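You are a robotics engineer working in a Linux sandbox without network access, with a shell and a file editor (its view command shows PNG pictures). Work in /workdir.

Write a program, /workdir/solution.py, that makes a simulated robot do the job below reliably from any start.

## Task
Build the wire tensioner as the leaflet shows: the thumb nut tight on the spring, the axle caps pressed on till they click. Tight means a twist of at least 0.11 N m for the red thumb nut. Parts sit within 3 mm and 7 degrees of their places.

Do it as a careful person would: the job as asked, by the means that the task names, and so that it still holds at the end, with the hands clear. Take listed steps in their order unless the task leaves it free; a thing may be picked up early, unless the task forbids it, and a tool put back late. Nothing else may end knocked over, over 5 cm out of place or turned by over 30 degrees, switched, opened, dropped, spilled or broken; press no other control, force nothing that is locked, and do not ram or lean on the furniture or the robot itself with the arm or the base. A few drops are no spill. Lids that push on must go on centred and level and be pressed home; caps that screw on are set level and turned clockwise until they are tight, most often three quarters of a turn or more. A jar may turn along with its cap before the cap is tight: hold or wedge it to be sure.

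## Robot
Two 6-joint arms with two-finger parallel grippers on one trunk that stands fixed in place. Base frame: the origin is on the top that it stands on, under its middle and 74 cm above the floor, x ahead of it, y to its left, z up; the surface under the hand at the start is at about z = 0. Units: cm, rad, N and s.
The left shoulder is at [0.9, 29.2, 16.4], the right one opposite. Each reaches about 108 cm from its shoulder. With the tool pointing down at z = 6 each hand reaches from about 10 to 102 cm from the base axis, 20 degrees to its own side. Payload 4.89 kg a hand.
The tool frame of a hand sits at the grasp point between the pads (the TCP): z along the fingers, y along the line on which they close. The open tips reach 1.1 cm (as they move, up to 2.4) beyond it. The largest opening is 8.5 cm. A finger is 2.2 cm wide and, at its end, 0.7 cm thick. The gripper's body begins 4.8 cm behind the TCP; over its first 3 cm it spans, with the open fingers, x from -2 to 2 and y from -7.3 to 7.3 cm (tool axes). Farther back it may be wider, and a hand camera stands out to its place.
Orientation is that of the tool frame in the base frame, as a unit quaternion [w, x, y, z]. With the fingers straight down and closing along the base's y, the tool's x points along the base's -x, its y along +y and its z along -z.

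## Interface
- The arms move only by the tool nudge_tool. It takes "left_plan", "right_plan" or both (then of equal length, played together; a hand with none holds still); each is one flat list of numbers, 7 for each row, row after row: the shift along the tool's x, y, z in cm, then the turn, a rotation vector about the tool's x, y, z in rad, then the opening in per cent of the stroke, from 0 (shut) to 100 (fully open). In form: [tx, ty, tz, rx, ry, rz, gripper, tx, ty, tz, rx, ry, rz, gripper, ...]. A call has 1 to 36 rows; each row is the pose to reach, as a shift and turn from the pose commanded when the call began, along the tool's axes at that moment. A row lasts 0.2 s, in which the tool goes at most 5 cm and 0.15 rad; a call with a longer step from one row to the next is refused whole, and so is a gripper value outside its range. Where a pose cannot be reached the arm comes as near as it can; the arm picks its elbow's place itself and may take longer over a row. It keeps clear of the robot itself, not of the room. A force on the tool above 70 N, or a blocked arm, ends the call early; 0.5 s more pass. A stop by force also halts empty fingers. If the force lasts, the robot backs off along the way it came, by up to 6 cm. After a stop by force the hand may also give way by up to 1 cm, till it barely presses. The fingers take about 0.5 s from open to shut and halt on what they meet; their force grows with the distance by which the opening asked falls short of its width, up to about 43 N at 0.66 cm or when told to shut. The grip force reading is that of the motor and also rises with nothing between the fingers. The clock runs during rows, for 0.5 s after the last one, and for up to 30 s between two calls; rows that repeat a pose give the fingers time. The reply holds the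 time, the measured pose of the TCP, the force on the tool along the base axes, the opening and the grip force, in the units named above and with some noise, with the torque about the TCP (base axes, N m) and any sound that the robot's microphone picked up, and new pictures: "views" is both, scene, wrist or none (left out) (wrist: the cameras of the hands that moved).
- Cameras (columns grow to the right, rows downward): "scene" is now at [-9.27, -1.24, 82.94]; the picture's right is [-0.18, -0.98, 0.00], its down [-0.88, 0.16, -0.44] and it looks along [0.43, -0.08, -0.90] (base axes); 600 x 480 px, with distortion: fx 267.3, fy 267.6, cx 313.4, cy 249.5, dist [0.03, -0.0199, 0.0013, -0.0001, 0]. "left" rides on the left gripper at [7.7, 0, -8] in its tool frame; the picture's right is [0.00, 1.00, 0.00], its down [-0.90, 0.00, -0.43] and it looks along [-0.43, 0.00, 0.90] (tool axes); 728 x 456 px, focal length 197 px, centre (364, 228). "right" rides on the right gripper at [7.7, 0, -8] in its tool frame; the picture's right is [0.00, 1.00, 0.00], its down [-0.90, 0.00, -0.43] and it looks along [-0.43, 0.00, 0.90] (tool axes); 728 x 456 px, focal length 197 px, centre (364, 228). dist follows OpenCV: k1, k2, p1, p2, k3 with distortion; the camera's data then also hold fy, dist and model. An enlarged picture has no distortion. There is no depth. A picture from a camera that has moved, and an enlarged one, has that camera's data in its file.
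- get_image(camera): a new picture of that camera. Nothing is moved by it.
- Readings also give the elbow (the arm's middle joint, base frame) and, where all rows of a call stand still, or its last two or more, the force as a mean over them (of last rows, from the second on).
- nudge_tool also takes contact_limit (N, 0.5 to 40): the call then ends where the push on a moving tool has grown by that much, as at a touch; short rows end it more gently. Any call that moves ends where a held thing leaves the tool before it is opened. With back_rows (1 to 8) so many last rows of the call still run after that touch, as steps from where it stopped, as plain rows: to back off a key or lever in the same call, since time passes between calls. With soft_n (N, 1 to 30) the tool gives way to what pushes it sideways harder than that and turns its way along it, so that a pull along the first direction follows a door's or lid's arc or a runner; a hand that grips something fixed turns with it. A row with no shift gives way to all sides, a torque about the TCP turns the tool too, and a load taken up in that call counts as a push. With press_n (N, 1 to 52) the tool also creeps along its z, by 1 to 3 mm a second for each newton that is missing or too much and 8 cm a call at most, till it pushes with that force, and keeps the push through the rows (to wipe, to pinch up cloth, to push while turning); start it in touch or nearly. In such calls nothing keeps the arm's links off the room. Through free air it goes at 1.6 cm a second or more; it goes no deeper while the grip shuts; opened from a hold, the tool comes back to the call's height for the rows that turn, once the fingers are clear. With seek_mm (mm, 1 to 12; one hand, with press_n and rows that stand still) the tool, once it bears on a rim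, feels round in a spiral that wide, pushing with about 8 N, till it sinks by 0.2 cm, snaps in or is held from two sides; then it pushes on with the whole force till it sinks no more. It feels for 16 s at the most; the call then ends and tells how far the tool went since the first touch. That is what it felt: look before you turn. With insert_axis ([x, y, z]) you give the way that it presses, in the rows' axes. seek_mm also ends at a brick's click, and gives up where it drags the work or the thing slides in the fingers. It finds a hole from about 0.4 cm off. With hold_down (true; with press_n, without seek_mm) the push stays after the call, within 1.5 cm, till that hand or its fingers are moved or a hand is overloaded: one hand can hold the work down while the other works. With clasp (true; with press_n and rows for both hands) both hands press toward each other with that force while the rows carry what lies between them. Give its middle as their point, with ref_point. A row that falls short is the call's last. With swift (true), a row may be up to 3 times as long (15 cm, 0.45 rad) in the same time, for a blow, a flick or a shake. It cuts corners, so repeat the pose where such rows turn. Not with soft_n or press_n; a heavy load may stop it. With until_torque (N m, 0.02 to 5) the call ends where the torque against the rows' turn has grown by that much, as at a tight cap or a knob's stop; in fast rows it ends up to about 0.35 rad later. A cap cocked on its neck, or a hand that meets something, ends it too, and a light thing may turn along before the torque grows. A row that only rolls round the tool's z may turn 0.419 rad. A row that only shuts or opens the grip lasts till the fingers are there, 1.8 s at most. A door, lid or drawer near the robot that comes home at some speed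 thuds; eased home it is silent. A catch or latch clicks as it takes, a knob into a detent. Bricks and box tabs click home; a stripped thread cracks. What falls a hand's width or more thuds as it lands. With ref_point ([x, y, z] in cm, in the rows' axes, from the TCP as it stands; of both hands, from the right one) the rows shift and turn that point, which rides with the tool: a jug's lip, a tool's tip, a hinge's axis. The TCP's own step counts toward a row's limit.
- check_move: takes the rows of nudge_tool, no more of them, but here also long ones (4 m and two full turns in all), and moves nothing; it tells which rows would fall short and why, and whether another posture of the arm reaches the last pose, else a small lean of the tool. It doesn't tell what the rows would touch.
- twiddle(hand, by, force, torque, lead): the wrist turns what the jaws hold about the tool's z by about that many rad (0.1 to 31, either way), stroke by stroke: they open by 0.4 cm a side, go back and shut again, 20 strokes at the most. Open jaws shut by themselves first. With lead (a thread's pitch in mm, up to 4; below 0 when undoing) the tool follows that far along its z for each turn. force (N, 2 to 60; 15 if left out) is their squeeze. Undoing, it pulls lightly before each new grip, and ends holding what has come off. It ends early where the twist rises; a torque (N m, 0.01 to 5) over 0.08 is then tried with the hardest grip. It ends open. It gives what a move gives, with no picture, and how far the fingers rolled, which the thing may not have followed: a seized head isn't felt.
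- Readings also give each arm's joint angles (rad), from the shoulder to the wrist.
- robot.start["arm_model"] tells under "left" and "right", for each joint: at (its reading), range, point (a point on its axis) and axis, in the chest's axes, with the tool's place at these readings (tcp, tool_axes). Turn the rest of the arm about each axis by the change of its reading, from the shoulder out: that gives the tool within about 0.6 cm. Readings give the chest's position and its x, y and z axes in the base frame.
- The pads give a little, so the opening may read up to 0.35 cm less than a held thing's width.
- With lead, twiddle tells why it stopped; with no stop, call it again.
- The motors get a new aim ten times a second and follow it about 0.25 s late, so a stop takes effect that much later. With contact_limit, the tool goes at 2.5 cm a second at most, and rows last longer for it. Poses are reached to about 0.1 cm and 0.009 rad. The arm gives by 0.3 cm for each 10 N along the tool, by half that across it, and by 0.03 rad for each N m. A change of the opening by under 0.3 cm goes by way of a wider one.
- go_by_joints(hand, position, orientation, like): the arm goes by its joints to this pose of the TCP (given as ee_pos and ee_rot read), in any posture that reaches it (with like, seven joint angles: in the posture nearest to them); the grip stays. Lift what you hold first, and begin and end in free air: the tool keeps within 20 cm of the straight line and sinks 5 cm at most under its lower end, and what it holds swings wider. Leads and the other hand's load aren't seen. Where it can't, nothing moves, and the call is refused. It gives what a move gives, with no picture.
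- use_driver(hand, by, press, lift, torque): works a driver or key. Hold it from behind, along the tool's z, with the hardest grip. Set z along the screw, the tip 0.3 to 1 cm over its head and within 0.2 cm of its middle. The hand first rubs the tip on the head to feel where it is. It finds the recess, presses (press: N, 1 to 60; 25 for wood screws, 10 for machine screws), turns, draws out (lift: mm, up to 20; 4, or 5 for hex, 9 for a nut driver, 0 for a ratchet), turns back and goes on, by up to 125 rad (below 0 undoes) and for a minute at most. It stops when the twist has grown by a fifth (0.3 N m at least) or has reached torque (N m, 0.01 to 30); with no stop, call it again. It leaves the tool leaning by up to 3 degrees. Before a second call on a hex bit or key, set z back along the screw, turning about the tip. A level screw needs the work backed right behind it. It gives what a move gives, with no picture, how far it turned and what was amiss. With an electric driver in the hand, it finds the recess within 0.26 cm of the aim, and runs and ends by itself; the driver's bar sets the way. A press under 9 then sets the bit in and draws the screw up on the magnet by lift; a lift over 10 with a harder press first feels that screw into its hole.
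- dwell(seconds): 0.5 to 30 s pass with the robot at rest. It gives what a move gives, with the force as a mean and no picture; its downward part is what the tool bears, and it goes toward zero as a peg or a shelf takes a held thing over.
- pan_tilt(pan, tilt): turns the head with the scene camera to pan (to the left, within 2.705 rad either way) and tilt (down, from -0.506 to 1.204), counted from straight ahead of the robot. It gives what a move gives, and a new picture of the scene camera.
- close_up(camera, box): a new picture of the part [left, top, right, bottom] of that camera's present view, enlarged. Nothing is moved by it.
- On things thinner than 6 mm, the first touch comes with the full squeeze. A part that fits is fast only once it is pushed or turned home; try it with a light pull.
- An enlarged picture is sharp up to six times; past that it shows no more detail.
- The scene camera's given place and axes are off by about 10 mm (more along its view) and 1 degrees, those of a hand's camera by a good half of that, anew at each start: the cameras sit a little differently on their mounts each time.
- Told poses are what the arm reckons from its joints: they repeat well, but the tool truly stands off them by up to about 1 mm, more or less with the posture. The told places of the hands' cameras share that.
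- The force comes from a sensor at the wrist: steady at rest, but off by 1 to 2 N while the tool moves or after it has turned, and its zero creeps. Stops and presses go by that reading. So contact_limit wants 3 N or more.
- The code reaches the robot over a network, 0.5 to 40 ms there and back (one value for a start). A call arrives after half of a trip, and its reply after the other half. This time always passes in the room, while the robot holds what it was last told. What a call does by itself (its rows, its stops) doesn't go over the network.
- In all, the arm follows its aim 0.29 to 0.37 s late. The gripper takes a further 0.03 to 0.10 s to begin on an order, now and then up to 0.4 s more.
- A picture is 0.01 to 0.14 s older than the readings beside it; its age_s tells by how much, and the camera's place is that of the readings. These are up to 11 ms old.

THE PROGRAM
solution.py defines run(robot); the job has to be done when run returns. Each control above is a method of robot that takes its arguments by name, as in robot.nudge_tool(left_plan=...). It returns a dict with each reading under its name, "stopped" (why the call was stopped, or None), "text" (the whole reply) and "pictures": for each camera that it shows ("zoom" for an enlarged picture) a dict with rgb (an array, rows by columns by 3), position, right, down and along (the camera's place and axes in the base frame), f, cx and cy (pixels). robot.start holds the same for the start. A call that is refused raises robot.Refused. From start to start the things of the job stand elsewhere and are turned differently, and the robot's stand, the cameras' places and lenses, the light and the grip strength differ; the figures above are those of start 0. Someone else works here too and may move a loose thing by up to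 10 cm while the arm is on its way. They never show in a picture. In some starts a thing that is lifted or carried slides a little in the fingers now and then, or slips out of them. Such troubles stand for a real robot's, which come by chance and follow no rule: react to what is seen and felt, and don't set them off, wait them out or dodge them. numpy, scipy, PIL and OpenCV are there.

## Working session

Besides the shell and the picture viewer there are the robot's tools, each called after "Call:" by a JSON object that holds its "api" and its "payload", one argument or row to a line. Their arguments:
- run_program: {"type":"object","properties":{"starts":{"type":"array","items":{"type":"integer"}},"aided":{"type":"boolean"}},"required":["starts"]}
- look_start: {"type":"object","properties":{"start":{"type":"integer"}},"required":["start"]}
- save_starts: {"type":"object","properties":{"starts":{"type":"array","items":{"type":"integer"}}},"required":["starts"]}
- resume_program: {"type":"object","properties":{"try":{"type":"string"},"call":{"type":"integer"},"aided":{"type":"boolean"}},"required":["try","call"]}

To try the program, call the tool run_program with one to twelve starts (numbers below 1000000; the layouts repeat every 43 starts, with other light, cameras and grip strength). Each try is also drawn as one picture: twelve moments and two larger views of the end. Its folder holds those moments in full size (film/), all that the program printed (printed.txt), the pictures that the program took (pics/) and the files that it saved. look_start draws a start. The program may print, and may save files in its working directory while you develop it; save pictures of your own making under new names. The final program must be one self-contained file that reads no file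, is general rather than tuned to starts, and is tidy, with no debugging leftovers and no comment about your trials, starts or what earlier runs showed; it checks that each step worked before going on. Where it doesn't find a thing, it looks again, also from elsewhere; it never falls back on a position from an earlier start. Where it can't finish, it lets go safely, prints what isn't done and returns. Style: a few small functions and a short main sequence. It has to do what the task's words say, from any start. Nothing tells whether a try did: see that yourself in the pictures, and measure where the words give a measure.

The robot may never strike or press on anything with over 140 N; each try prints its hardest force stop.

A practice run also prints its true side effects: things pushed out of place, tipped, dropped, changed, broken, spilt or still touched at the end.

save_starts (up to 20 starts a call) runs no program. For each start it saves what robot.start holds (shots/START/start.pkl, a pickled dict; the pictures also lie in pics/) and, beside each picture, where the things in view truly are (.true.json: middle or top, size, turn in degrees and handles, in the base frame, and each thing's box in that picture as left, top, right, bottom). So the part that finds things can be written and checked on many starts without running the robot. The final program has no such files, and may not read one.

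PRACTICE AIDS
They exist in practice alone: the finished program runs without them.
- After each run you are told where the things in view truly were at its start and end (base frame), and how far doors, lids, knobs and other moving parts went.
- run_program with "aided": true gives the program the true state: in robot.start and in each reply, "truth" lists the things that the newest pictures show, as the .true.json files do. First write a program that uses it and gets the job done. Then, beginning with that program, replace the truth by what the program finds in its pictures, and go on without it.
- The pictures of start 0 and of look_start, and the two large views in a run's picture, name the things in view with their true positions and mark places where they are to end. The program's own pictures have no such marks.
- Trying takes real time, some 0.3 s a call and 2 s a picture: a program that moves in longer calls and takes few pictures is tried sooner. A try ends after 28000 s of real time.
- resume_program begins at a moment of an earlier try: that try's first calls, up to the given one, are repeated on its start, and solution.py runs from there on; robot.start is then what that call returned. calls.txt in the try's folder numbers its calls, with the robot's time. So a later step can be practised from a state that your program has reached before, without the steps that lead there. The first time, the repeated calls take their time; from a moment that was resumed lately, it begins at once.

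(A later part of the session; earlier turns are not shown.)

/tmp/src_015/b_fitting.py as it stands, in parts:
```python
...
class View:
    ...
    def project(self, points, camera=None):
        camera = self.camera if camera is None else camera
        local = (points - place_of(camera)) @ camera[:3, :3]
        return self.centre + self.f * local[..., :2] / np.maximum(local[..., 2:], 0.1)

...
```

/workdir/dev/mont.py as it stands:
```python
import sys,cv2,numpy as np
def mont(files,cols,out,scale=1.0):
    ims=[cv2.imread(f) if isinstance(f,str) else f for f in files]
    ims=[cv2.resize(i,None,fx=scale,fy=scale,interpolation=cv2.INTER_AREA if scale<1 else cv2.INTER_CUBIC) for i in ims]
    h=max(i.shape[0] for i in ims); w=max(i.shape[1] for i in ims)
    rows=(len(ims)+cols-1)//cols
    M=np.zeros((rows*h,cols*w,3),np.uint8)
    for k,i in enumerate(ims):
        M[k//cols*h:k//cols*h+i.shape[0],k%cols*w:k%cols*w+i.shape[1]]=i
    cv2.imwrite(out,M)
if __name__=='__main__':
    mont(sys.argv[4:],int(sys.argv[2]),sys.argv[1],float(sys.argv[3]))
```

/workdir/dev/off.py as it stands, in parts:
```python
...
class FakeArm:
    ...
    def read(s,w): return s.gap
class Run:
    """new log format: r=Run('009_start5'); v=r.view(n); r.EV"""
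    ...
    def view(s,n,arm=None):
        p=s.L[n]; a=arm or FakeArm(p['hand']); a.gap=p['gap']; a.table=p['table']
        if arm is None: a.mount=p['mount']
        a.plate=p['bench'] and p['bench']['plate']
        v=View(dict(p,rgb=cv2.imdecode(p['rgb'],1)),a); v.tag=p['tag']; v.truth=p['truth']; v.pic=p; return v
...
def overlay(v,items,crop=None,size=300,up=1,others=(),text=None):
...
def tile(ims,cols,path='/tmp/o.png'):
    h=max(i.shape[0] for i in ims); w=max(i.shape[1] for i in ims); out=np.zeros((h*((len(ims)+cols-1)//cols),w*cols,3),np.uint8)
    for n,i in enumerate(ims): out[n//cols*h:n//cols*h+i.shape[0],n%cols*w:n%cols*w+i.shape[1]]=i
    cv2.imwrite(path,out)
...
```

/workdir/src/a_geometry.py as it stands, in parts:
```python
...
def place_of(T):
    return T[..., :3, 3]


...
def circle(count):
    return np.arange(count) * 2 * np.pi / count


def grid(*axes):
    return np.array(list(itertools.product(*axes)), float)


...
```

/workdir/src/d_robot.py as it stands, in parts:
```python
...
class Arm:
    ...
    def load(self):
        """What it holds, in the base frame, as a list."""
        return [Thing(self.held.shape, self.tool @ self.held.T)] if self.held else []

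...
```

```bash
cd /workdir && ls runs | tail -15 && python3 dev/sm.py 018_start13 2>&1 | head -150; cat dev/rb.py dev/mock.py dev/mkres.py dev/spy.py
```

```text
015_start4
016_start1
017_start1
018_start1
018_start10
018_start13
018_start16
018_start17
018_start19
018_start3
018_start4
018_start5
018_start6
018_start8
018_start9
## 018_start13 1079 2318 END done 8 real 3305 pics 246
     >L >R
    96 guide 0.17BAD(FALSE t0) 0.38 seek f-0.05/0.51
    130 pad 0.64 >L 0.66 f-0.1/0.46
    167 pad 0.60 >R 0.61 fNone/0.39 fNone/0.38 fNone/0.34
    215 disc 0.52 fNone/0.39 fNone/0.38 fNone/0.38
    253 spring 0.51 fNone/0.29 fNone/0.29 fNone/0.24
    288 nut 0.66 f0.55/0.69 f0.3/0.66 f0.0/0.68 f0.05/0.69
    330 pulley 0.57 >L 0.56 f0.0/0.67
    367 pulley 0.62 f-0.1/0.68
    392 cap 0.68 ('right', 8) >R 0.64 ('right', 8) p150/l30 
        !!422 fetch/set_down/carry_over : there is no way to carry the axle cap
    433 cap fNone/0.23 0.66 ('left', 14) >L 0.65 ('left', 14) p179/l0 0.66 ('left', 14) p179/l0 0.65 ('right', 8) >R 0.65 ('right', 14) p165/l14 0.65 ('right', 14) p179/l0 0.65 ('left', 8) >L 
        !!570 fetch : the axle cap does not come into a fit grasp
    573 cap fNone/0.23 0.65 ('left', 8) p120/l59 
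        !!596 fetch/set_down/carry_over : there is no way to carry the axle cap
    607 cap fNone/0.24 0.65 ('right', 8) >R 0.65 ('right', 14) p179/l0 0.64 ('left', 8) >L 0.64 ('right', 8) >R 0.65 ('left', 8) >L 0.64 ('left', 14) p164/l15 0.66 ('right', 8) >R 
        !!729 fetch : the axle cap does not come into a fit grasp
    732 cap fNone/0.23 0.65 ('left', 8) >L 0.65 ('right', 8) >R 0.65 ('right', 14) p165/l14 0.66 ('left', 8) >L 0.63 ('left', 14) p165/l15 0.66 ('right', 8) >R 0.65 ('left', 8) >L 
        !!851 fetch : the axle cap does not come into a fit grasp
    854 cap fNone/0.24 0.65 ('right', 8) >R 0.66 ('right', 14) p165/l14 0.65 ('left', 8) >L 0.65 ('left', 14) p179/l0 0.64 ('right', 8) >R 0.65 ('left', 8) >L 0.64 ('right', 14) >R 
        !!971 fetch : the axle cap does not come into a fit grasp
    974 cap fNone/0.22 0.65 ('left', 8) >L 0.65 ('right', 8) >R 0.65 ('left', 14) >L 0.65 ('right', 14) >R 0.66 ('left', 8) >L 0.64 ('right', 8) >R 0.66 ('left', 14) >L 
        !!1074 fetch : the axle cap does not come into a fit grasp
exec(open('/workdir/dev/off.py').read())
class RArm(Arm):
    def __init__(s,name):
        s.name,s.side=name,SIDES[name]; s.opening=8.5; s.held=None; s.missed=[]; s.mount=np.eye(4); s._tool=None; s.gap=8.5; s.plate=None
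    tool=property(lambda s:s._tool)
    def read(s,w): return s.gap
def rebuild(r,n):
    p=r.L[n]; b=p['bench']; v=r.view(n); bench=Bench.__new__(Bench)
    bench.arms=[RArm(k) for k in SIDES]; bench.arm=a=bench.arms[p['hand']=='right']
    for x in bench.arms: x.plate=b['plate']; x._tool=polar_pose(x.side,*PARKED)
    a._tool=v.tool; a.gap=p['gap']; a.opening=0 if p['held'] else p['gap']; a.span=a.gap
    a.held=p['held'] and Thing(KINDS[p['held'][0]],p['held'][1])
    bench.furniture=fixtures_of(b)[1:]; bench.done=STEPS[:b['done']]; bench.loose=[Thing(KINDS[k],T,s) for k,T,s in b['loose']]; bench.tried=Counter(); bench.walls=[w.moved(pose(place_of(b['plate'])*Y)) for w in WALLS]
    return bench
def terms(arm,T,gap,solids,held=None):
    posture, parked = Posture(arm.side, T), Posture(-arm.side, polar_pose(-arm.side, *PARKED)[None])
    tips = finger_balls(gap)
    if held is not None: tips = np.concatenate([tips, np.pad(apply(held.T, held.shape.corners), ((0, 0), (0, 1)))])
    hand, upper = in_base(T, hand_balls(gap)), posture.upper_balls()
    moving = np.concatenate([hand, posture.lower_balls()], 1)
    open_hand = in_base(T, np.concatenate([finger_balls(FULL_GAP), hand_balls(FULL_GAP)]))
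    return dict(tips=gap_to(solids, in_base(T, tips)) - 0.1, hand=gap_to(solids, hand) - 0.3, lower=gap_to(solids,posture.lower_balls())-.3, upper=gap_to(solids, upper) - 1,
            guard=gap_to(GUARDS, np.concatenate([open_hand, moving], 1)), self=ball_gaps(hand, upper) - 1, leeway=posture.leeway, roll=posture.roll, az=posture.azimuth)
"""planner test: python3 mock.py first last [mode]; one random awkward part per seed"""
import off
from off import *
G=off.__dict__
class W: pass
class Rb:
    start={}
    class Refused(Exception): pass
class MView:
    def __init__(s,arm): s.tool=arm.tool; s.camera=arm.tool@CAMERA
class MArm(Arm):
    def __init__(s,robot,name):
        Arm.__init__(s,robot,name); s.T=polar_pose(s.side,*PARKED); s.gap=8.5; s.reply={'stopped':None}
    tool=property(lambda s:s.T.copy())
    def read(s,w): return s.gap
    def can_follow(s,p): return True
    def follow(s,path):
        if not s.held: s.gap=s.opening
        s.T=np.array(path[-1]); W.dist+=len(path)
    def feel_to(s,goal,force=5):
        s.T=goal.copy()
        if s.held and W.free:
            L=s.load[0]; pts=apply(L.T,L.shape.corners); s.T=pose(max(0,-(pts[:,2]-ground(W.b.fixtures,pts)).min())*Z)@s.T
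        return 0
    def press(s,*a,**k): s.clicks+=1
    def call(s,*a,**k): return 'torque'
    def grip(s,o):
        if o==0: s.gap=s.opening-SPARE_GAP
        else:
            s.gap=o
            if s.held and W.free:
                L=s.load[0]; T=L.T
                if 0.3<tilt_of(T)<1.3: T=pose([*L.place[:2],ground(W.b.fixtures,L.place[None])[0]+L.shape.height/2])
                W.parts.append(Thing(L.shape,T,0.6))
        s.opening=o
    def view(s,*a): return MView(s)
G['Arm']=MArm
def renew(b,looks,half): b.loose=list(W.parts)
G.update(renew=renew,track_plate=lambda b:None,measure_held=lambda a:0,fit=lambda k,T,*a,**kw:T,match=lambda *a,**k:[1],foot_height=lambda b,s:s.seat if not any(p is W.part or p.shape is s.kind and p not in W.others for p in W.parts) else None,find_furniture=lambda b:None)
def wrapf(name,before=None,after=None):
    g=G[name]
    def f(*a,**k):
        before and before(*a,**k); r=g(*a,**k); after and after(r,*a,**k); return r
    G[name]=f
def picked(r,b,part,*a):
    W.parts.remove(part); W.log.append('p%d/l%d'%(np.degrees(tilt_of(b.arm.held.T@DOWN)),np.degrees(tilt_of(b.arm.tool@DOWN))))
wrapf('pick_up',None,picked)
wrapf('set_down',lambda *a:setattr(W,'free',True),lambda *a:setattr(W,'free',False))
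wrapf('use',lambda b,a:b.arm is a or W.log.append('>'+a.name[0]))
wrapf('travel',None,lambda r,b,goal,**k:r or W.log.append('nr'))
wrapf('best_way',None,lambda r,*a:r[0][1] and W.log.append('stage%d'%r[0][1]))
G['print']=lambda *a:W.log.append('[%s]'%a[-1])
def drop(rng,kind,p,fx,mode):
    p=np.array([*p,0.]); slabs=[t.solids[0] for t in fx if t.shape is not LEAFLET]; g=ground(fx,p[None])[0]; yaw=about(Z,rng.uniform(-3.14,3.14))
    if mode=='odd':
        A=[LYING,INVERTED][rng.integers(2)] if kind.radius<1 or kind is GUIDE else INVERTED
        if kind is GUIDE: A=LYING@about(Z,rng.choice([0,np.pi/2],p=[.8,.2]))
        T=yaw@A; return pose(p+(g+rest_height(kind,T))*Z)@T
    if g==0:
        for s in slabs:
            q=p+s.T[2,3]*Z; d=s.distance(q); top=s.T[2,3]+s.half[2]
            if d<(0.5 if kind is GUIDE else kind.radius):
                n=unit(np.array([s.distance(q+0.01*X)-d,s.distance(q+0.01*Y)-d,0])); az=np.arctan2(n[1],n[0])
                if kind.radius<1 or kind is GUIDE:
                    T=about(Z,az+rng.normal()*0.25)@LYING; return pose(p+n*(kind.height/2+0.3+rng.uniform(0,1)-d)+rest_height(kind,T)*Z)@T
                if top/(kind.radius+d)>0.6: return None
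                th=np.arcsin(top/(kind.radius+d)); T=about(Z,az)@about(Y,th); return pose(p-n*d+(top+0.02)*Z)@T@pose([d,0,kind.height/2])
    return pose(p+(g+kind.height/2)*Z)@yaw
def layout(seed,mode):
    rng=np.random.default_rng(seed); px=rng.choice([17,22,27,27,27]); py=rng.choice([-6,-1,4,9]); plate=pose([px,py,0],-np.pi/2*Z)
    j=lambda d,a:pose([*rng.uniform(-d,d,2),0],rng.uniform(-a,a)*Z)
    furn=[Thing(BRAKE_BOARD,plate@pose(-21.5*X)@j(2,.07)),Thing(PULLEY_BOARD,plate@pose(21.5*X)@j(2,.07)),Thing(LEAFLET,plate@pose(25*Y)@j(2,.15))]
    fx=[Thing(PLATE,plate)]+furn; n=rng.integers(10)
    if mode=='odd': n=rng.choice([0,3,4,8,9])
    fitted=[Thing(s.kind,s.pose(plate,s.seat)) for s in STEPS[:n]]; parts=[]
    for k,s in enumerate(STEPS[n:]):
        while True:
            p=[px+rng.uniform(-22,22),py+rng.uniform(-40,40)]
            T=drop(rng,s.kind,p,fx,mode if k==0 else '')
            if T is None: continue
            t=Thing(s.kind,T,0.7 if k==0 else 0.5); pts=np.concatenate([apply(T,s.kind.corners),[t.place]])
            if distance(solids_of(fx+fitted),pts).min()<-0.03 or distance(MAST+BASES+solids_of(furn[2:]),pts).min()<1.2 or distance(solids_of(parts),pts).min()<1.5 or abs(p[1])>47.5: continue
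            if k==0 and mode=='hard' and tilt_of(T)<0.1 and distance(MAST+BASES+solids_of(furn[2:]),pts).min()>5 and abs(p[1])<36: continue
            if ground(fx,t.place[None])[0]>1 and mode!='odd': continue
            parts.append(t); break
    return plate,furn,n,parts,rng
def trial(seed,mode):
    plate,furn,n,parts,rng=layout(seed,mode); b=W.b=G['Bench'](Rb); W.parts=list(parts); W.part=parts[0]; W.others=parts[1:]; W.log=[]; W.dist=0; W.free=False
    b.walls=[w.moved(pose(place_of(plate)*Y)) for w in WALLS]
    for a in b.arms: a.plate=plate
    b.furniture=furn; b.done=STEPS[:n]; b.loose=list(parts); b.arm=b.arms[rng.integers(2)]; b.arm.T=pose([*place_of(plate)[:2],14])@DOWN
    t=time.process_time(); G['ATTEMPTS']=3; ok=G['persist'](b,G['build'],STEPS[n]); p=parts[0]
    log=' '.join(W.log).replace(' nr'*6,' NR')
    return ok,'%d %s %s %s t%d az%d pl%s %.0fs %s'%(seed,'ok' if ok else 'FAIL',p.shape.name,p.place.round(1),np.degrees(tilt_of(p.T)),np.degrees(np.arctan2(p.T[1,2],p.T[0,2])),place_of(plate)[:2],time.process_time()-t,log[:150])
if __name__=='__main__':
    for seed in range(int(sys.argv[1]),int(sys.argv[2])):
        sys.stdout.write(trial(seed,sys.argv[3])[1]+'\n'); sys.stdout.flush()
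"""python3 dev/mkres.py run call [retry] -> dev/_res.py : devrun that continues with the bench state as logged before that call"""
import sys,pickle,re,numpy as np
run,call=sys.argv[1],int(sys.argv[2]); L,EV=pickle.load(open('/workdir/runs/%s/log.pkl'%run,'rb'))
past=[p for p in L if p['call']<=call and p['bench']]; log=open('/workdir/runs/%s/log.txt'%run).read()
A={}
for h in ('left','right'):
    p=([past[-1]]+[p for p in past if p['hand']==h])[-1]; A[h]=dict(mount=p['mount'].tolist(),table=p['table'].tolist(),plate=p['bench']['plate'].tolist(),tip=float((re.findall(r'calibrate %s True.*tip (\S+)'%h,log)+[-0.07])[0]))
p=past[-1]; b=p['bench']
S=dict(A=A,hand=p['hand'],furn=[(k,T.tolist()) for k,T in b['furn']],done=b['done'],loose=[(k,T.tolist(),float(s)) for k,T,s in b['loose']],held=p['held'] and (p['held'][0],p['held'][1].tolist()))
open('/workdir/dev/_res.py','w').write('''
STATE=%r
def restore(robot):
    bench=Bench(robot); S=STATE
    robot.start.setdefault('pictures',{})
    for a in bench.arms:
        s=S['A'][a.name]; a.mount,a.table,a.plate,a.near_error=np.array(s['mount']),np.array(s['table']),np.array(s['plate']),s['tip']; a.opening=a.read('finger_gap')
        robot.start['pictures'][a.name]=robot.get_image(camera=a.name)['pictures'][a.name]
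        if a.name==S['hand']: bench.arm=a
    bench.furniture=[Thing([BRAKE_BOARD,PULLEY_BOARD,LEAFLET][k],np.array(T)) for k,T in S['furn']]
    bench.done=STEPS[:S['done']]; bench.loose=[Thing(KINDS[k],np.array(T),s) for k,T,s in S['loose']]
    bench.walls=[w.moved(pose(place_of(np.array(S['A']['left']['plate']))*Y)) for w in WALLS]
    if S['held'] and bench.arm.read('grip_force')>5: bench.arm.held=Thing(KINDS[S['held'][0]],np.array(S['held'][1]),0.55); bench.arm.span=bench.arm.read('finger_gap'); bench.arm.opening=0
    return bench
'''%S+open(sys.argv[3]).read())

import pickle,time,traceback,functools
LOG=[]; EV=[]; TRUTH=[]; LOGF=open('log.txt','w'); ST=dict(n=0,t=0,stack=[],bench=None,t0=time.time())
np.set_printoptions(precision=2,suppress=True,linewidth=200)
KN={'felt pad':FELT,'brake spring':SPRING,'red thumb nut':NUT,'large wire pulley':LARGE_PULLEY,'small wire pulley':SMALL_PULLEY,'pressure disc':DISC,'axle cap':CAP,'wire guide':GUIDE}
def say(*a): print('%3d %4d'%(ST['n'],ST['t']),*a,file=LOGF,flush=True)
def fx(b): return dict(plate=b.arm.plate,furn=[([BRAKE_BOARD,PULLEY_BOARD,LEAFLET].index(t.shape),t.T) for t in b.furniture],done=len(b.done),loose=[(KINDS.index(t.shape),t.T,t.score) for t in b.loose])
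_View=View
class View(_View):
    def __init__(s,pic,arm):
        _View.__init__(s,pic,arm); b=ST['bench']
        s.pic=dict(pic,rgb=cv2.imencode('.png',pic['rgb'],[cv2.IMWRITE_PNG_COMPRESSION,1])[1],hand=arm.name,gap=arm.read('finger_gap'),mount=arm.mount.copy(),table=arm.table,n=len(LOG),call=ST['n'],tag='/'.join(ST['stack']),truth=ST.get('truth'),
            held=arm.held and (KINDS.index(arm.held.shape),arm.held.T),bench=b and b.arm and fx(b)); LOG.append(s.pic); ST['view']=s
class Spy:
    def __init__(s,robot): s.robot=robot
    def __getattr__(s,n):
        if n in('start','Refused'): return getattr(s.robot,n)
        def f(**k):
            ST['n']+=1; r=getattr(s.robot,n)(**k); ST['t']=r.get('t',ST['t'])
            if r.get('truth') and r.get('pictures'): ST['truth']=r['truth']
            L=[l for l in r['text'].split('\n') if l.startswith('heard') or 'since the first' in l or (n=='twiddle' and 'rad' in l)]
            if n=='check_move' and 'every row' not in r['text']: say('   check:',r['text'][:230].replace('\n',' '))
            elif r.get('stopped') or L:
                m=(r.get('stopped') or '').split('; the commanded')[0].replace('the force on the tool changed by as much as was asked','touch').replace('stopped in ','')
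                h=[x for x in SIDES if x+'_plan' in k or k.get('hand')==x]
                say('   ',n[:7],[x for x in k if not x.endswith('_plan') and x!='insert_axis'],m[:110],*L,r[h[0]+'_ee_pos'] if h else '')
            return r
        return f
def terr(f,truth):
    c=[t for t in truth or [] if KN.get(t['name']) is f.shape and norm(f.place-t['centre'])<2.5]
    if not truth: return ''
    if not c: return 'FALSE'
    t=min(c,key=lambda t:norm(f.place-t['centre'])); return 'err %s true tilt %d'%(f.place-t['centre'],t['tilt'])
def show(f,truth=None): return '%s %.2f %s tilt %d %s'%(f.shape.name,f.score,f.place.round(1),np.degrees(tilt_of(f.T)),terr(f,truth))
def traced(name,after=None,before=None):
    g=globals()[name]
    @functools.wraps(g)
    def f(*a,**k):
        ST['stack'].append(name); x=before and before(*a,**k)
        try: r=g(*a,**k)
        except Trouble as e:
            if not hasattr(e,'told'): e.told=1; say('!! TROUBLE in','/'.join(ST['stack']),':',e)
            raise
        finally: ST['stack'].pop()
        if after: after(r,x,*a,**k)
        return r
    globals()[name]=f
def _renew(r,x,b,looks,half):
    truth=[t for _,v in looks for t in v.pic['truth'] or []]; EV.append(dict(views=[v.pic['n'] for _,v in looks],places=[p for p,_ in looks],half=half,bench=x[1],stack=list(ST['stack'])))
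    say('  renew #%d'%(len(EV)-1),ST['stack'][-1],'%.1fs'%(time.time()-x[2]),' | '.join(show(f,truth) for f in b.loose if not any(f is o for o in x[0])))
traced('renew',_renew,lambda b,*a:(list(b.loose),fx(b),time.time()))
traced('calibrate',lambda r,x,b,rough:say('calibrate',b.arm.name,r,place_of(rough),place_of(b.arm.plate),'%.3f'%yaw_of(b.arm.plate),place_of(b.arm.mount),'tip %.2f'%b.arm.near_error))
traced('find_furniture',lambda r,x,b:say('furniture',[(t.place[:2].round(1).tolist(),round(np.degrees(yaw_of(t.T))),round(float(t.score),2)) for t in b.furniture]))
traced('use',lambda r,x,b,a:x is a or say('use',a.name),lambda b,a:b.arm)
traced('build',None,lambda b,s:say('=====',s.kind.name,'real %d'%(time.time()-ST['t0'])))
traced('travel',lambda r,x,b,goal,**k:r or say('   no route to',place_of(goal).round(0)))
def _pick(r,x,b,part,*a):
    h=b.arm.held; say('  pick',h and (h.place,'pitch %d'%np.degrees(tilt_of(h.T@DOWN)),'lean %d'%np.degrees(tilt_of(b.arm.tool@DOWN)),'gap',b.arm.read('finger_gap'),b.arm.read('grip_force')))
traced('pick_up',_pick)
traced('measure_held',lambda r,x,a:say('  held %.2f'%r,a.held.place-x.place,turn_of(a.held.T@inv(x.T)),'%.2f'%a.held.score,'pic',len(LOG)-1),lambda a:a.held)
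def _track(r,x,b):
    v=ST['view']; say('  plate',place_of(b.arm.plate-x)[:2],'%.3f'%(yaw_of(b.arm.plate)-yaw_of(x)),'%.2f'%match(PLATE,b.arm.plate,[v],0.04,others=solids_of(b.fitted+b.arm.load))[0],'pic',len(LOG)-1)
traced('track_plate',_track,lambda b:b.arm.plate)
traced('best_way',lambda r,x,*a:say('  way',r[0],'%.1fs'%(time.time()-x)),lambda *a:time.time())
_match=match
def match(*a,**k):
    r=_match(*a,**k); ST['score']=r.max(); return r
traced('foot_height',lambda r,x,b,s:say('  foot',r and round(r-s.seat,2),'%.2f'%ST['score'],'pic',len(LOG)-1))
for _n in "find_plate survey inspect put_on tighten recover set_down carry_over over_post make_fast fetch grip_on_post put_aside".split():
    if _n in globals(): traced(_n)
def _home(a,s):
    d=apply(inv(a.tool),apply(a.plate,[*s.at,a.load[0].place[2]]))-a.held.place; say('  in',s.kind.name,'foot %.2f'%(foot_of(a)-s.seat),'post-part',d)
traced('push_home',None,_home)
_Bench=Bench
class Bench(_Bench):
    def __init__(s,r): _Bench.__init__(s,r); ST['bench']=s
_run=globals().get('devrun',run)
def run(robot):
    try: _run(Spy(robot))
    except Exception: say(traceback.format_exc()); print('CRASH',traceback.format_exc()[-300:])
    finally:
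        b=ST['bench']; say('END done',b and len(b.done),'real %d'%(time.time()-ST['t0']),'pics',len(LOG)); pickle.dump((LOG,EV),open('log.pkl','wb'))
```

```bash
cd /workdir && cat dev/off.py dev/sm.py dev/lg.sh dev/ed.py; ls shots | head -50
```

```text
import os
os.environ['OMP_NUM_THREADS']=os.environ['OPENBLAS_NUM_THREADS']='1'
import pickle,sys,glob,time
sys.path.insert(0,'/workdir/dev')
for f in sorted(glob.glob('/workdir/src/*.py')): exec(compile(open(f).read(),f,'exec'))
from mont import mont
cv2.setNumThreads(1)
np.set_printoptions(precision=3,suppress=True,linewidth=170)
class FakeArm:
    def __init__(s,name): s.name=name; s.mount=np.eye(4); s.gap=8.5; s.side=SIDES[name]; s.held=None; s.opening=8.5
    def read(s,w): return s.gap
class Run:
    """new log format: r=Run('009_start5'); v=r.view(n); r.EV"""
    def __init__(s,name): s.L,s.EV=pickle.load(open('/workdir/runs/%s/log.pkl'%name,'rb'))
    def view(s,n,arm=None):
        p=s.L[n]; a=arm or FakeArm(p['hand']); a.gap=p['gap']; a.table=p['table']
        if arm is None: a.mount=p['mount']
        a.plate=p['bench'] and p['bench']['plate']
        v=View(dict(p,rgb=cv2.imdecode(p['rgb'],1)),a); v.tag=p['tag']; v.truth=p['truth']; v.pic=p; return v
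def fixtures_of(b): return [Thing(PLATE,b['plate'])]+[Thing([BRAKE_BOARD,PULLEY_BOARD,LEAFLET][k],T) for k,T in b['furn']]
def fitted_of(b): return [Thing(s.kind,s.pose(b['plate'],s.seat)) for s in STEPS[:b['done']]]
def load(path):
    L,T=pickle.load(open(path,'rb')); arms={n:FakeArm(n) for n in SIDES}; V=[]
    for p in L:
        a=arms[p['hand']]; a.gap=p['gap']; v=View(p,a); v.tag=p.get('tag'); v.truth=p.get('truth'); v.pic=p; V.append(v)
    return V,T,arms
def overlay(v,items,crop=None,size=300,up=1,others=(),text=None):
    im=cv2.cvtColor(v.rgb.astype(np.uint8),cv2.COLOR_RGB2BGR)
    if crop is not None:
        c=v.project(np.array(crop[0],float)); r=crop[1]*v.scale(np.array(crop[0],float)); up=size/(2*r); o=c-r
        im=cv2.warpAffine(im,np.array([[up,0,-o[0]*up],[0,up,-o[1]*up]]),(size,size),flags=cv2.INTER_CUBIC)
    else:
        o=np.zeros(2); im=cv2.warpAffine(im,np.array([[up,0,0],[0,up,0]],float),(int(728*up),int(456*up)),flags=cv2.INTER_CUBIC)
    for sh,T in items:
        for q in (drawn(sh,T,v,others)[1]-o)*up: cv2.circle(im,(int(q[0]*16),int(q[1]*16)),12,(255,0,255),-1,cv2.LINE_AA,4)
    if text: cv2.putText(im,text,(3,14),0,0.45,(0,0,0),3); cv2.putText(im,text,(3,14),0,0.45,(255,255,255),1)
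    return im
def tile(ims,cols,path='/tmp/o.png'):
    h=max(i.shape[0] for i in ims); w=max(i.shape[1] for i in ims); out=np.zeros((h*((len(ims)+cols-1)//cols),w*cols,3),np.uint8)
    for n,i in enumerate(ims): out[n//cols*h:n//cols*h+i.shape[0],n%cols*w:n%cols*w+i.shape[1]]=i
    cv2.imwrite(path,out)
def ray(v,u,w): return v.camera[:3,:3]@np.array([*(np.array([u,w])-v.centre)/v.f,1])
def tri(obs):
    M=np.zeros((3,3));b=np.zeros(3)
    for v,u,w in obs:
        d=unit(ray(v,u,w)); P=np.eye(3)-np.outer(d,d); M+=P;b+=P@place_of(v.camera)
    return np.linalg.solve(M,b)
KN={'felt pad':FELT,'brake spring':SPRING,'red thumb nut':NUT,'large wire pulley':LARGE_PULLEY,'small wire pulley':SMALL_PULLEY,'pressure disc':DISC,'axle cap':CAP,'wire guide':GUIDE}
def judge(found,T,quiet=False):
    out=[]
    for f in found:
        c=[t for t in T if KN.get(t['name']) is f.shape and norm(f.place-t['centre'])<2]
        if c: t=c[0]; out.append('  ok  %-14s %.2f err %s tilt %d/%d %s'%(f.shape.name,f.score,(f.place-t['centre']).round(2),np.degrees(tilt_of(f.T)),t['tilt'],'' if f.shape.is_round else 'yaw %d/%d'%(np.degrees(yaw_of(f.T)),t['yaw'])))
        else: out.append('  FALSE %-12s %.2f at %s tilt %d'%(f.shape.name,f.score,f.place.round(1),np.degrees(tilt_of(f.T))))
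    return out
def replay(r,k,verbose=True):
    e=r.EV[k]; b=e['bench']; arm=None; vs=[]
    for n in e['views']:
        vs.append(r.view(n,arm)); arm=vs[0].arm
    fx=fixtures_of(b); kinds={s.kind for s in STEPS[b['done']:]}
    fx=[t if t.shape in(PLATE,LEAFLET) else Thing(t.shape,fit(t.shape,t.T,vs,0.3,(0.2,0.2,0,0,0,0.02))) for t in fx]
    charts=[Chart(v,p,e['half'],fx,fitted_of(b)) for p,v in zip(e['places'],vs)]
    found=find_parts(charts,[k for k in KINDS if k in kinds],fx)
    truth=list({(t['name'],tuple(t['centre'])):t for v in vs for t in v.truth or []}.values())
    if verbose: print('\n'.join(judge(found,truth)))
    return vs,charts,found,truth,fx
def chart_im(c,up=1.5):
    im=cv2.cvtColor(sample(c.view.rgb,c.view.project(c.points)).astype(np.uint8),cv2.COLOR_RGB2BGR); o=im.copy()
    for k,col in dict(steel=(255,128,0),beige=(255,255,255),dark=(128,0,128),yellow=(0,255,255),red=(0,0,255)).items(): o[c.masks[k]&c.open[k]]=col
    o[~c.open['dark']]//=2
    return cv2.resize(np.hstack([im,o])[::-1,::-1],None,fx=up,fy=up)
"""summary of runs: python3 dev/sm.py 012 [-v]"""
import sys,glob,re
for d in sorted(glob.glob('/workdir/runs/%s*'%sys.argv[1])):
    L=open(d+'/log.txt').read().split('\n'); print('##',d.split('/')[-1],L[-2][:60]); cur=''; row=[]; nr=0
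    def flush():
        if row: print('   ',cur,' '.join(row))
    for l in L:
        m=l[9:].strip(); c=l[:4].strip()
        if m.startswith('====='): flush(); cur=c+' '+m[6:].split(' real')[0].split()[-1]; row=[]
        elif m.startswith('!!'): row.append('\n        !!%s %s'%(c,m[14:].replace('build/','')))
        elif m.startswith('use'): row.append('>'+m[4].upper())
        elif m.startswith('way'):
            if ', 0)' not in m: row.append(m.split(')')[0][4:]+')')
        elif m.startswith('no route'): row.append('nr')
        elif m.startswith('check'): row.append('chk')
        elif 'seek_mm' in m: row.append('seek' if 'sank' in m else 'SEEK?')
        elif 'left the tool' in m: row.append('LOST')
        elif 'thud' in m or 'crack' in m: row.append(m[m.index('heard'):][:20])
        elif m.startswith('held'):
            x=float(m.split()[1]); s=float(m.split(' pic')[0].split()[-1])
            if x>0.22 or s<0.33: row.append('held%.2f/%.2f'%(x,s))
        elif m.startswith('pick'):
            g=re.search(r"pitch (\d+)', 'lean (\d+)",m)
            if g and (int(g[1])>3 or int(g[2])>3): row.append('p%s/l%s'%g.groups())
        elif m.startswith('foot'): row.append('f%s/%s'%tuple(m.split()[1:3]))
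        elif m.startswith('plate'):
            s=float(m.split(' pic')[0].split()[-1])
            if s<0.45: row.append('plate%.2f'%s)
        elif m.startswith('renew') and 'inspect' in m:
            f=m.split('s ',1)[1].split(' | ') if 's ' in m else []
            k=[x for x in f if cur.split()[-1] in x]
            g=k and re.match(r'.*? (0\.\d\d) .*tilt (\d+) (FALSE|err \[(.*)\] true tilt (\d+))?',k[0])
            if not g: row.append('none')
            else:
                bad=g[3]=='FALSE' or g[4] and (max(abs(float(x)) for x in g[4].split())>0.22 or min(abs(int(g[2])-int(g[5])),abs(180-int(g[2])-int(g[5])) if cur.split()[-1] not in('cap','disc','guide') else 99)>5)
                row.append(g[1]+('BAD(%s t%s)'%(g[3],g[2]) if bad else ''))
        elif m.startswith('renew') and cur: row.append('survey')
        elif m.startswith('calibrate') and 'False' in m: row.append('CALFAIL')
        elif 'Error' in l: row.append(l)
        if 'snap' in m: row.append('snap')
    flush()
#!/bin/bash
# compact log view: dev/lg.sh 011_start11 [from] [to]
sed -n "${2:-1},${3:-9999}p" /workdir/runs/$1/log.txt | sed -e 's/row [0-9]* ([a-z]* hand): //; s/it sank and bears again, or is held from two sides/SANK/; s/the [a-z]* tool went since the first touch://; s/nudge_t //; s/\[.contact_limit.\] //; s/\[.press_n., .seek_mm.\]/seek/; s/true tilt/tt/g; s/  */ /g; s/\[ /[/g; s/array//; s/hand would fall short: row [0-9, ]*//; s/; another posture.*//' | cut -c1-${W:-200}
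def sub(path,old,new):
    path='/workdir/'+path; s=open(path).read(); assert s.count(old)==1,(path,s.count(old),old); open(path,'w').write(s.replace(old,new))
def between(path,a,b,new):
    path='/workdir/'+path; s=open(path).read(); i=s.index(a); j=s.index(b,i+1) if b else len(s); open(path,'w').write(s[:i]+new+s[j:])
0
1
10
11
12
13
14
15
16
17
18
19
2
3
4
5
6
7
8
9
```

```bash
cd /workdir && python3 - <<'E'
import json,glob
for s in range(20):
    T={}
    for f in glob.glob('shots/%d/**/*.true.json'%s,recursive=True):
        d=json.load(open(f)); 
        if isinstance(d,dict): d=d.get('things',d)
        for t in d: T[(t['name'],tuple(t.get('centre',t.get('top',[]))))]=t
    if s==0: print([k[0] for k in T]); print([t for k,t in T.items() if 'leaflet' in k[0] or 'wall' in k[0]])
    pl=[k[1] for k in T if 'plate' in k[0]]
    print(s,pl,[(k[0],k[1],round(t.get('tilt',0))) for k,t in T.items() if t.get('tilt',0)>5])
E
W=220 dev/lg.sh 018_start13 1 400 | sed -n '/axle cap real/,$p' | head -50
```

```text
['felt pad', 'felt pad', 'pressure disc', 'brake spring', 'large wire pulley', 'small wire pulley', 'wire guide', 'red thumb nut', 'tensioner leaflet', 'grease tin', 'flux tin', 'pulley board', 'tensioner plate']
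[{'name': 'tensioner leaflet', 'centre': [53.1, -2.6, 13.3], 'size': [42.0, 19.3, 26.5], 'yaw': -97.0, 'tilt': 0, 'foot_top_z': [0.0, 26.5], 'box': [4, 88, 458, 278]}]
0 [(27.0, -1.0, 4.1)] [('felt pad', (14.8, 30.5, 0.9), 15), ('large wire pulley', (16.5, -27.9, 1.2), 16)]
1 [] []
2 [] [('small wire pulley', (37.2, -27.7, 1.1), 23)]
3 [] [('red thumb nut', (36.2, 18.7, 1.2), 30)]
4 [(22.0, -6.0, 4.1)] [('large wire pulley', (30.8, -16.9, 1.2), 17)]
5 [(27.0, -1.0, 4.1)] []
6 [(27.0, 9.0, 4.1)] [('felt pad', (18.1, 21.5, 1.1), 25)]
7 [(27.0, -1.0, 4.1)] [('axle cap', (23.4, -11.5, 0.7), 90)]
8 [] [('large wire pulley', (35.8, -14.2, 1.3), 21)]
9 [] [('large wire pulley', (18.7, -32.2, 1.4), 21), ('small wire pulley', (24.4, -35.2, 1.3), 32)]
10 [] [('large wire pulley', (24.7, -27.7, 1.4), 21)]
11 [] [('felt pad', (26.9, 35.9, 1.1), 25), ('wire guide', (34.2, -30.3, 0.5), 90)]
12 [(27.0, -1.0, 4.1)] []
13 [] []
14 [(27.0, 9.0, 4.1)] []
15 [(27.0, 4.0, 4.1)] [('felt pad', (21.8, 35.9, 1.1), 25), ('large wire pulley', (16.0, -24.6, 1.1), 13)]
16 [(27.0, 9.0, 4.1)] [('small wire pulley', (19.6, -9.7, 1.2), 24), ('red thumb nut', (19.2, 19.8, 1.2), 30)]
17 [(27.0, 9.0, 4.1)] [('pressure disc', (19.5, 20.2, 1.3), 26), ('large wire pulley', (34.4, -9.8, 1.3), 20), ('small wire pulley', (32.1, -22.6, 1.2), 25)]
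18 [] []
19 [] [('axle cap', (25.5, -32.5, 0.7), 90)]
392 757 ===== axle cap real 1344
399 768 renew #14 inspect 0.5s axle cap 0.68 [20.4 -39.8 0.8] tilt 179 err [-0.1 0.05 -0.02] tt 180
399 768 way ('right', 8) 11.0s
405 794 use right
411 803 renew #15 inspect 0.4s axle cap 0.64 [20.4 -39.8 0.8] tilt 179 err [-0.15 0.06 -0.02] tt 180
411 803 way ('right', 8) 7.6s
422 846 held 0.13 [0.11 -0.01 0. ] [-0. -0.01 0. ] 0.50 pic 127
422 846 pick (([-0.15, -0.01, 2.55]), 'pitch 150', 'lean 30', 'gap', 1.36, 31.8)
422 846 !! TROUBLE in build/fetch/set_down/carry_over : there is no way to carry the axle cap
426 853 held 0.05 [-0.01 0. -0.03] [0. 0.03 0. ] 0.52 pic 128
427 857 touch [24.17, -22.64, 3.66]
433 865 ===== axle cap real 1499
436 867 plate [0. -0.01] 0.001 0.62 pic 129
437 867 foot None 0.23 pic 130
449 886 renew #16 inspect 0.5s axle cap 0.66 [23.9 -24. 1.6] tilt 179 err [-0.1 0.09 -0.02] tt 180
449 886 way ('left', 14) 10.8s
455 912 use left
461 920 renew #17 inspect 0.4s axle cap 0.65 [23.9 -24. 1.6] tilt 179 err [-0.07 0.06 -0.02] tt 180
461 920 way ('left', 14) 8.7s
469 939 held 0.04 [0.04 -0.01 -0. ] [0. 0. -0.] 0.53 pic 136
469 939 pick (([0.04, -0.01, 1.76]), 'pitch 179', 'lean 0', 'gap', 1.41, 31.9)
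472 940 held 0.01 [0. -0. -0.] [-0. 0. -0.] 0.53 pic 137
473 944 touch [20.05, -24.01, 3.33]
483 957 renew #18 inspect 0.4s axle cap 0.66 [20. -24. 1.6] tilt 179 err [-0.06 0.03 -0.02] tt 180
483 957 way ('left', 14) 9.5s
491 976 held 0.04 [-0.04 -0.01 -0. ] [0. 0. 0.] 0.56 pic 141
491 976 pick (([-0.03, -0.01, 1.81]), 'pitch 179', 'lean 0', 'gap', 1.41, 32.0)
495 984 held 0.02 [0.01 -0. -0.01] [-0. 0. -0.] 0.56 pic 142
496 988 touch [37.98, 30.0, 2.57]
506 1000 renew #19 inspect 0.5s axle cap 0.65 [38. 30.1 0.8] tilt 179 err [-0.03 0.03 -0.02] tt 180
506 1000 way ('right', 8) 8.1s
513 1027 use right
520 1037 renew #20 inspect 0.6s axle cap 0.65 [37.9 30.2 0.8] tilt 179 err [-0.12 0.11 -0.02] tt 180
520 1037 way ('right', 14) 12.9s
528 1060 held 0.06 [-0.06 0.01 0.01] [0. -0. -0.] 0.56 pic 148
528 1060 pick (([-0.03, 0.01, 2.07]), 'pitch 165', 'lean 14', 'gap', 1.41, 32.4)
531 1062 held 0.03 [-0.02 0. 0.02] [0. 0. 0.] 0.56 pic 149
532 1066 touch [33.59, 28.43, 2.8]
542 1078 renew #21 inspect 0.4s axle cap 0.65 [33.9 28. 0.8] tilt 179 err [-0.11 0.03 -0.02] tt 180
542 1078 way ('right', 14) 9.4s
550 1098 held 0.17 [0.17 0.01 0.03] [-0. -0. 0.] 0.52 pic 153
550 1098 pick (([0.17, 0.01, 1.88]), 'pitch 179', 'lean 0', 'gap', 1.41, 31.5)
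553 1101 held 0.03 [-0.01 0. 0.01] [-0. 0.01 -0. ] 0.57 pic 154
554 1105 touch [19.93, 10.16, 3.41]
564 1117 renew #22 inspect 0.5s axle cap 0.65 [19.8 10.2 1.6] tilt 179 err [-0.06 0.08 -0.02] tt 180
564 1117 way ('left', 8) 11.1s
570 1145 use left
570 1145 !! TROUBLE in build/fetch : the axle cap does not come into a fit grasp
573 1148 ===== axle cap real 1885
576 1151 plate [-0.02 0.03] 0.000 0.61 pic 157
```

```bash
cd /workdir && python3 - <<'E'
exec(open('dev/off.py').read())
ims=[]
for name in ('018_start1','018_start5','018_start13','018_start4'):
    r=Run(name)
    c=[p['n'] for p in r.L if 'find_furniture' in p['tag']]
    v=r.view(c[0]); px,py,_=place_of(v.pic['bench']['plate']); print(name,px,py,place_of(v.camera))
    im=overlay(v,[],up=0.9)
    for dx,col in ((40,(0,0,255)),(45,(0,255,255)),(50,(255,0,0))):
        for q in v.project(grid([px+dx],np.arange(-70,71,4),[0]))*0.9: cv2.circle(im,(int(q[0]),int(q[1])),1,col,-1)
    ims.append(im)
tile(ims,2)
E
```

```text
018_start1 17.00381200879719 -1.0008903756311869 [23.563  6.314 39.888]
018_start5 27.0196499572432 -1.0021309319206297 [23.856  6.177 39.422]
018_start13 21.93824983949254 -5.9604611032218155 [23.24   5.961 39.693]
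018_start4 21.96871115635704 -5.986081610439172 [23.096  5.308 40.709]
```

View /tmp/o.png

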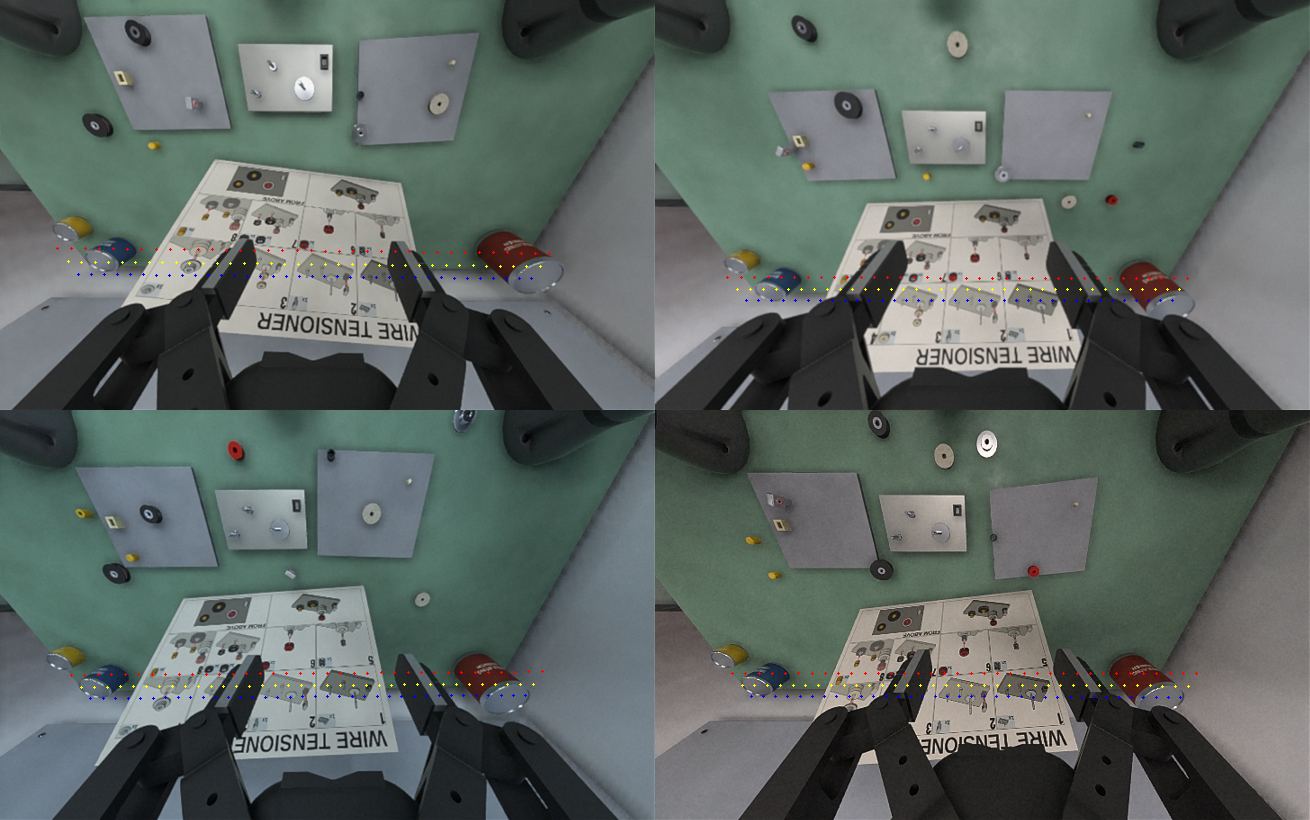

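```bash
cd /workdir && python3 - <<'E'
import json,glob
for s in (0,1,4,6):
    T={}
    for f in glob.glob('shots/%d/**/*.true.json'%s,recursive=True):
        d=json.load(open(f)); 
        if isinstance(d,dict): d=d.get('things',d)
        for t in d: T[t['name']]=t
    print(s,[(k,t['centre'],t['size']) for k,t in T.items() if 'tin' in k or 'jar' in k or 'can' in k or 'plate' in k or 'leaf' in k])
E
grep -n "blocked\|fell short\|pop" runs/018_*/log.txt | cut -c1-260 | head -20; ls shots/1/pics
```

```text
0 [('tensioner leaflet', [53.1, -2.6, 13.3], [42.0, 19.3, 26.5]), ('grease tin', [66.0, -51.0, 3.0], [7.2, 7.2, 6.0]), ('flux tin', [59.0, -59.0, 1.8], [5.6, 5.6, 3.5]), ('tensioner plate', [27.0, -1.0, 4.1], [16.0, 10.0, 8.2])]
1 [('tensioner leaflet', [43.5, 1.2, 13.3], [42.0, 19.3, 26.5]), ('grease tin', [56.0, -51.0, 3.0], [7.2, 7.2, 6.0]), ('flux tin', [49.0, -59.0, 1.8], [5.6, 5.6, 3.5])]
4 [('tensioner leaflet', [47.6, -3.0, 13.3], [42.0, 19.3, 26.5]), ('tensioner plate', [22.0, -6.0, 4.1], [16.0, 10.0, 8.2])]
6 [('tensioner leaflet', [51.0, 8.3, 13.3], [42.0, 19.3, 26.5]), ('grease tin', [66.0, -41.0, 3.0], [7.2, 7.2, 6.0]), ('flux tin', [59.0, -49.0, 1.8], [5.6, 5.6, 3.5]), ('tensioner plate', [27.0, 9.0, 4.1], [16.0, 10.0, 8.2])]
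runs/018_start1/log.txt:10:102  190     nudge_t [] row 8 (right hand): the arm was blocked (hand on something outside) [49.74, -25.38, 13.49]
runs/018_start1/log.txt:11:102  190 !! TROUBLE in build/fetch/inspect/travel : the right arm did not get there: stopped in row 8 (right hand): the arm was blocked (hand on something outside); the commanded pose is now the measured one
runs/018_start4/log.txt:138:447  820 !! TROUBLE in build/push_home : the left arm did not get there: it fell short
runs/018_start4/log.txt:142:456  832     nudge_t []  heard: pop [24.14, -11.53, 6.78]
runs/018_start9/log.txt:128:372  688 !! TROUBLE in build/push_home : the left arm did not get there: it fell short
runs/018_start9/log.txt:132:381  699     nudge_t []  heard: pop [25.3, -3.16, 6.72]
runs/018_start9/log.txt:135:384  704 !! TROUBLE in build/push_home : the left arm did not get there: it fell short
000_left.json
000_left.png
000_left.true.json
000_right.json
000_right.png
000_right.true.json
000_scene.json
000_scene.png
000_scene.true.json
```

View /workdir/shots/1/pics/000_scene.png

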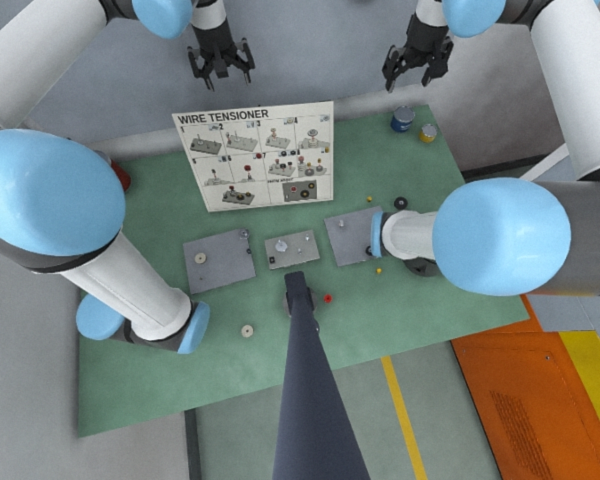

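```bash
cd /workdir && ls runs/018_start9; W=200 dev/lg.sh 018_start9 120 145; sed -n '368,392p' runs/018_start9/calls.txt | cut -c1-330
```

```text
calls.txt
film
film.png
log.pkl
log.txt
pics
printed.txt
solution.py
355 663 way ('left', 0) 0.9s
363 675 held 0.06 [0.05 0.01 0.02] [-0. -0.01 0. ] 0.56 pic 113
363 675 pick (([0.02, 0.01, 1.82]), 'pitch 0', 'lean 0', 'gap', 1.36, 38.9)
366 679 held 0.01 [0. 0. -0.] [-0. 0. 0.] 0.60 pic 114
367 679 plate [0.05 -0.01] 0.001 0.64 pic 115
369 682 touch [25.31, -3.17, 6.37]
369 682 in axle cap foot 0.06 post-part [-0.03 0.01 -0. ]
370 684 ['press_n'] heard: snap [25.27, -3.18, 6.24]
372 688 !! TROUBLE in build/push_home : the left arm did not get there: it fell short
375 692 ===== axle cap real 1289
378 693 plate [0.01 0. ] 0.000 0.60 pic 116
379 693 foot 0.05 0.65 pic 117
381 699 [] heard: pop [25.3, -3.16, 6.72]
381 699 in axle cap foot 0.05 post-part [0. 0.01 -0. ]
382 701 ['press_n'] heard: snap [25.3, -3.16, 6.68]
384 704 !! TROUBLE in build/push_home : the left arm did not get there: it fell short
387 709 ===== axle cap real 1320
390 710 plate [-0.02 0. ] -0.002 0.60 pic 118
391 710 foot 0.05 0.65 pic 119
393 716 in axle cap foot 0.05 post-part [-0. -0.02 -0. ]
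397 721 plate [-0.01 -0.01] -0.000 0.60 pic 120
398 721 foot 0.0 0.64 pic 121
398 721 ===== axle cap real 1346
405 731 renew #11 inspect 0.4s axle cap 0.64 [11.4 -8.8 0.8] tilt 0 err [0.07 0.03 0. ] tt 0
405 731 way ('left', 0) 0.6s
413 741 held 0.04 [-0.03 0. 0.02] [-0. -0. 0.] 0.55 pic 125
368 680.7 s nudge_tool
369 682.9 s nudge_tool
370 684.8 s nudge_tool
371 686.6 s nudge_tool
372 688.1 s nudge_tool
373 689.5 s nudge_tool
374 690.5 s nudge_tool
375 692.4 s nudge_tool
376 692.5 s check_move
377 693.8 s nudge_tool
378 693.8 s close_up
379 694.0 s close_up
380 697.9 s nudge_tool
381 699.3 s nudge_tool
382 701.1 s nudge_tool
383 703.4 s nudge_tool
384 704.7 s nudge_tool
385 706.1 s nudge_tool
386 707.1 s nudge_tool
387 709.0 s nudge_tool
388 709.1 s check_move
389 710.8 s nudge_tool
390 710.8 s close_up
391 710.9 s close_up
392 714.6 s nudge_tool
```

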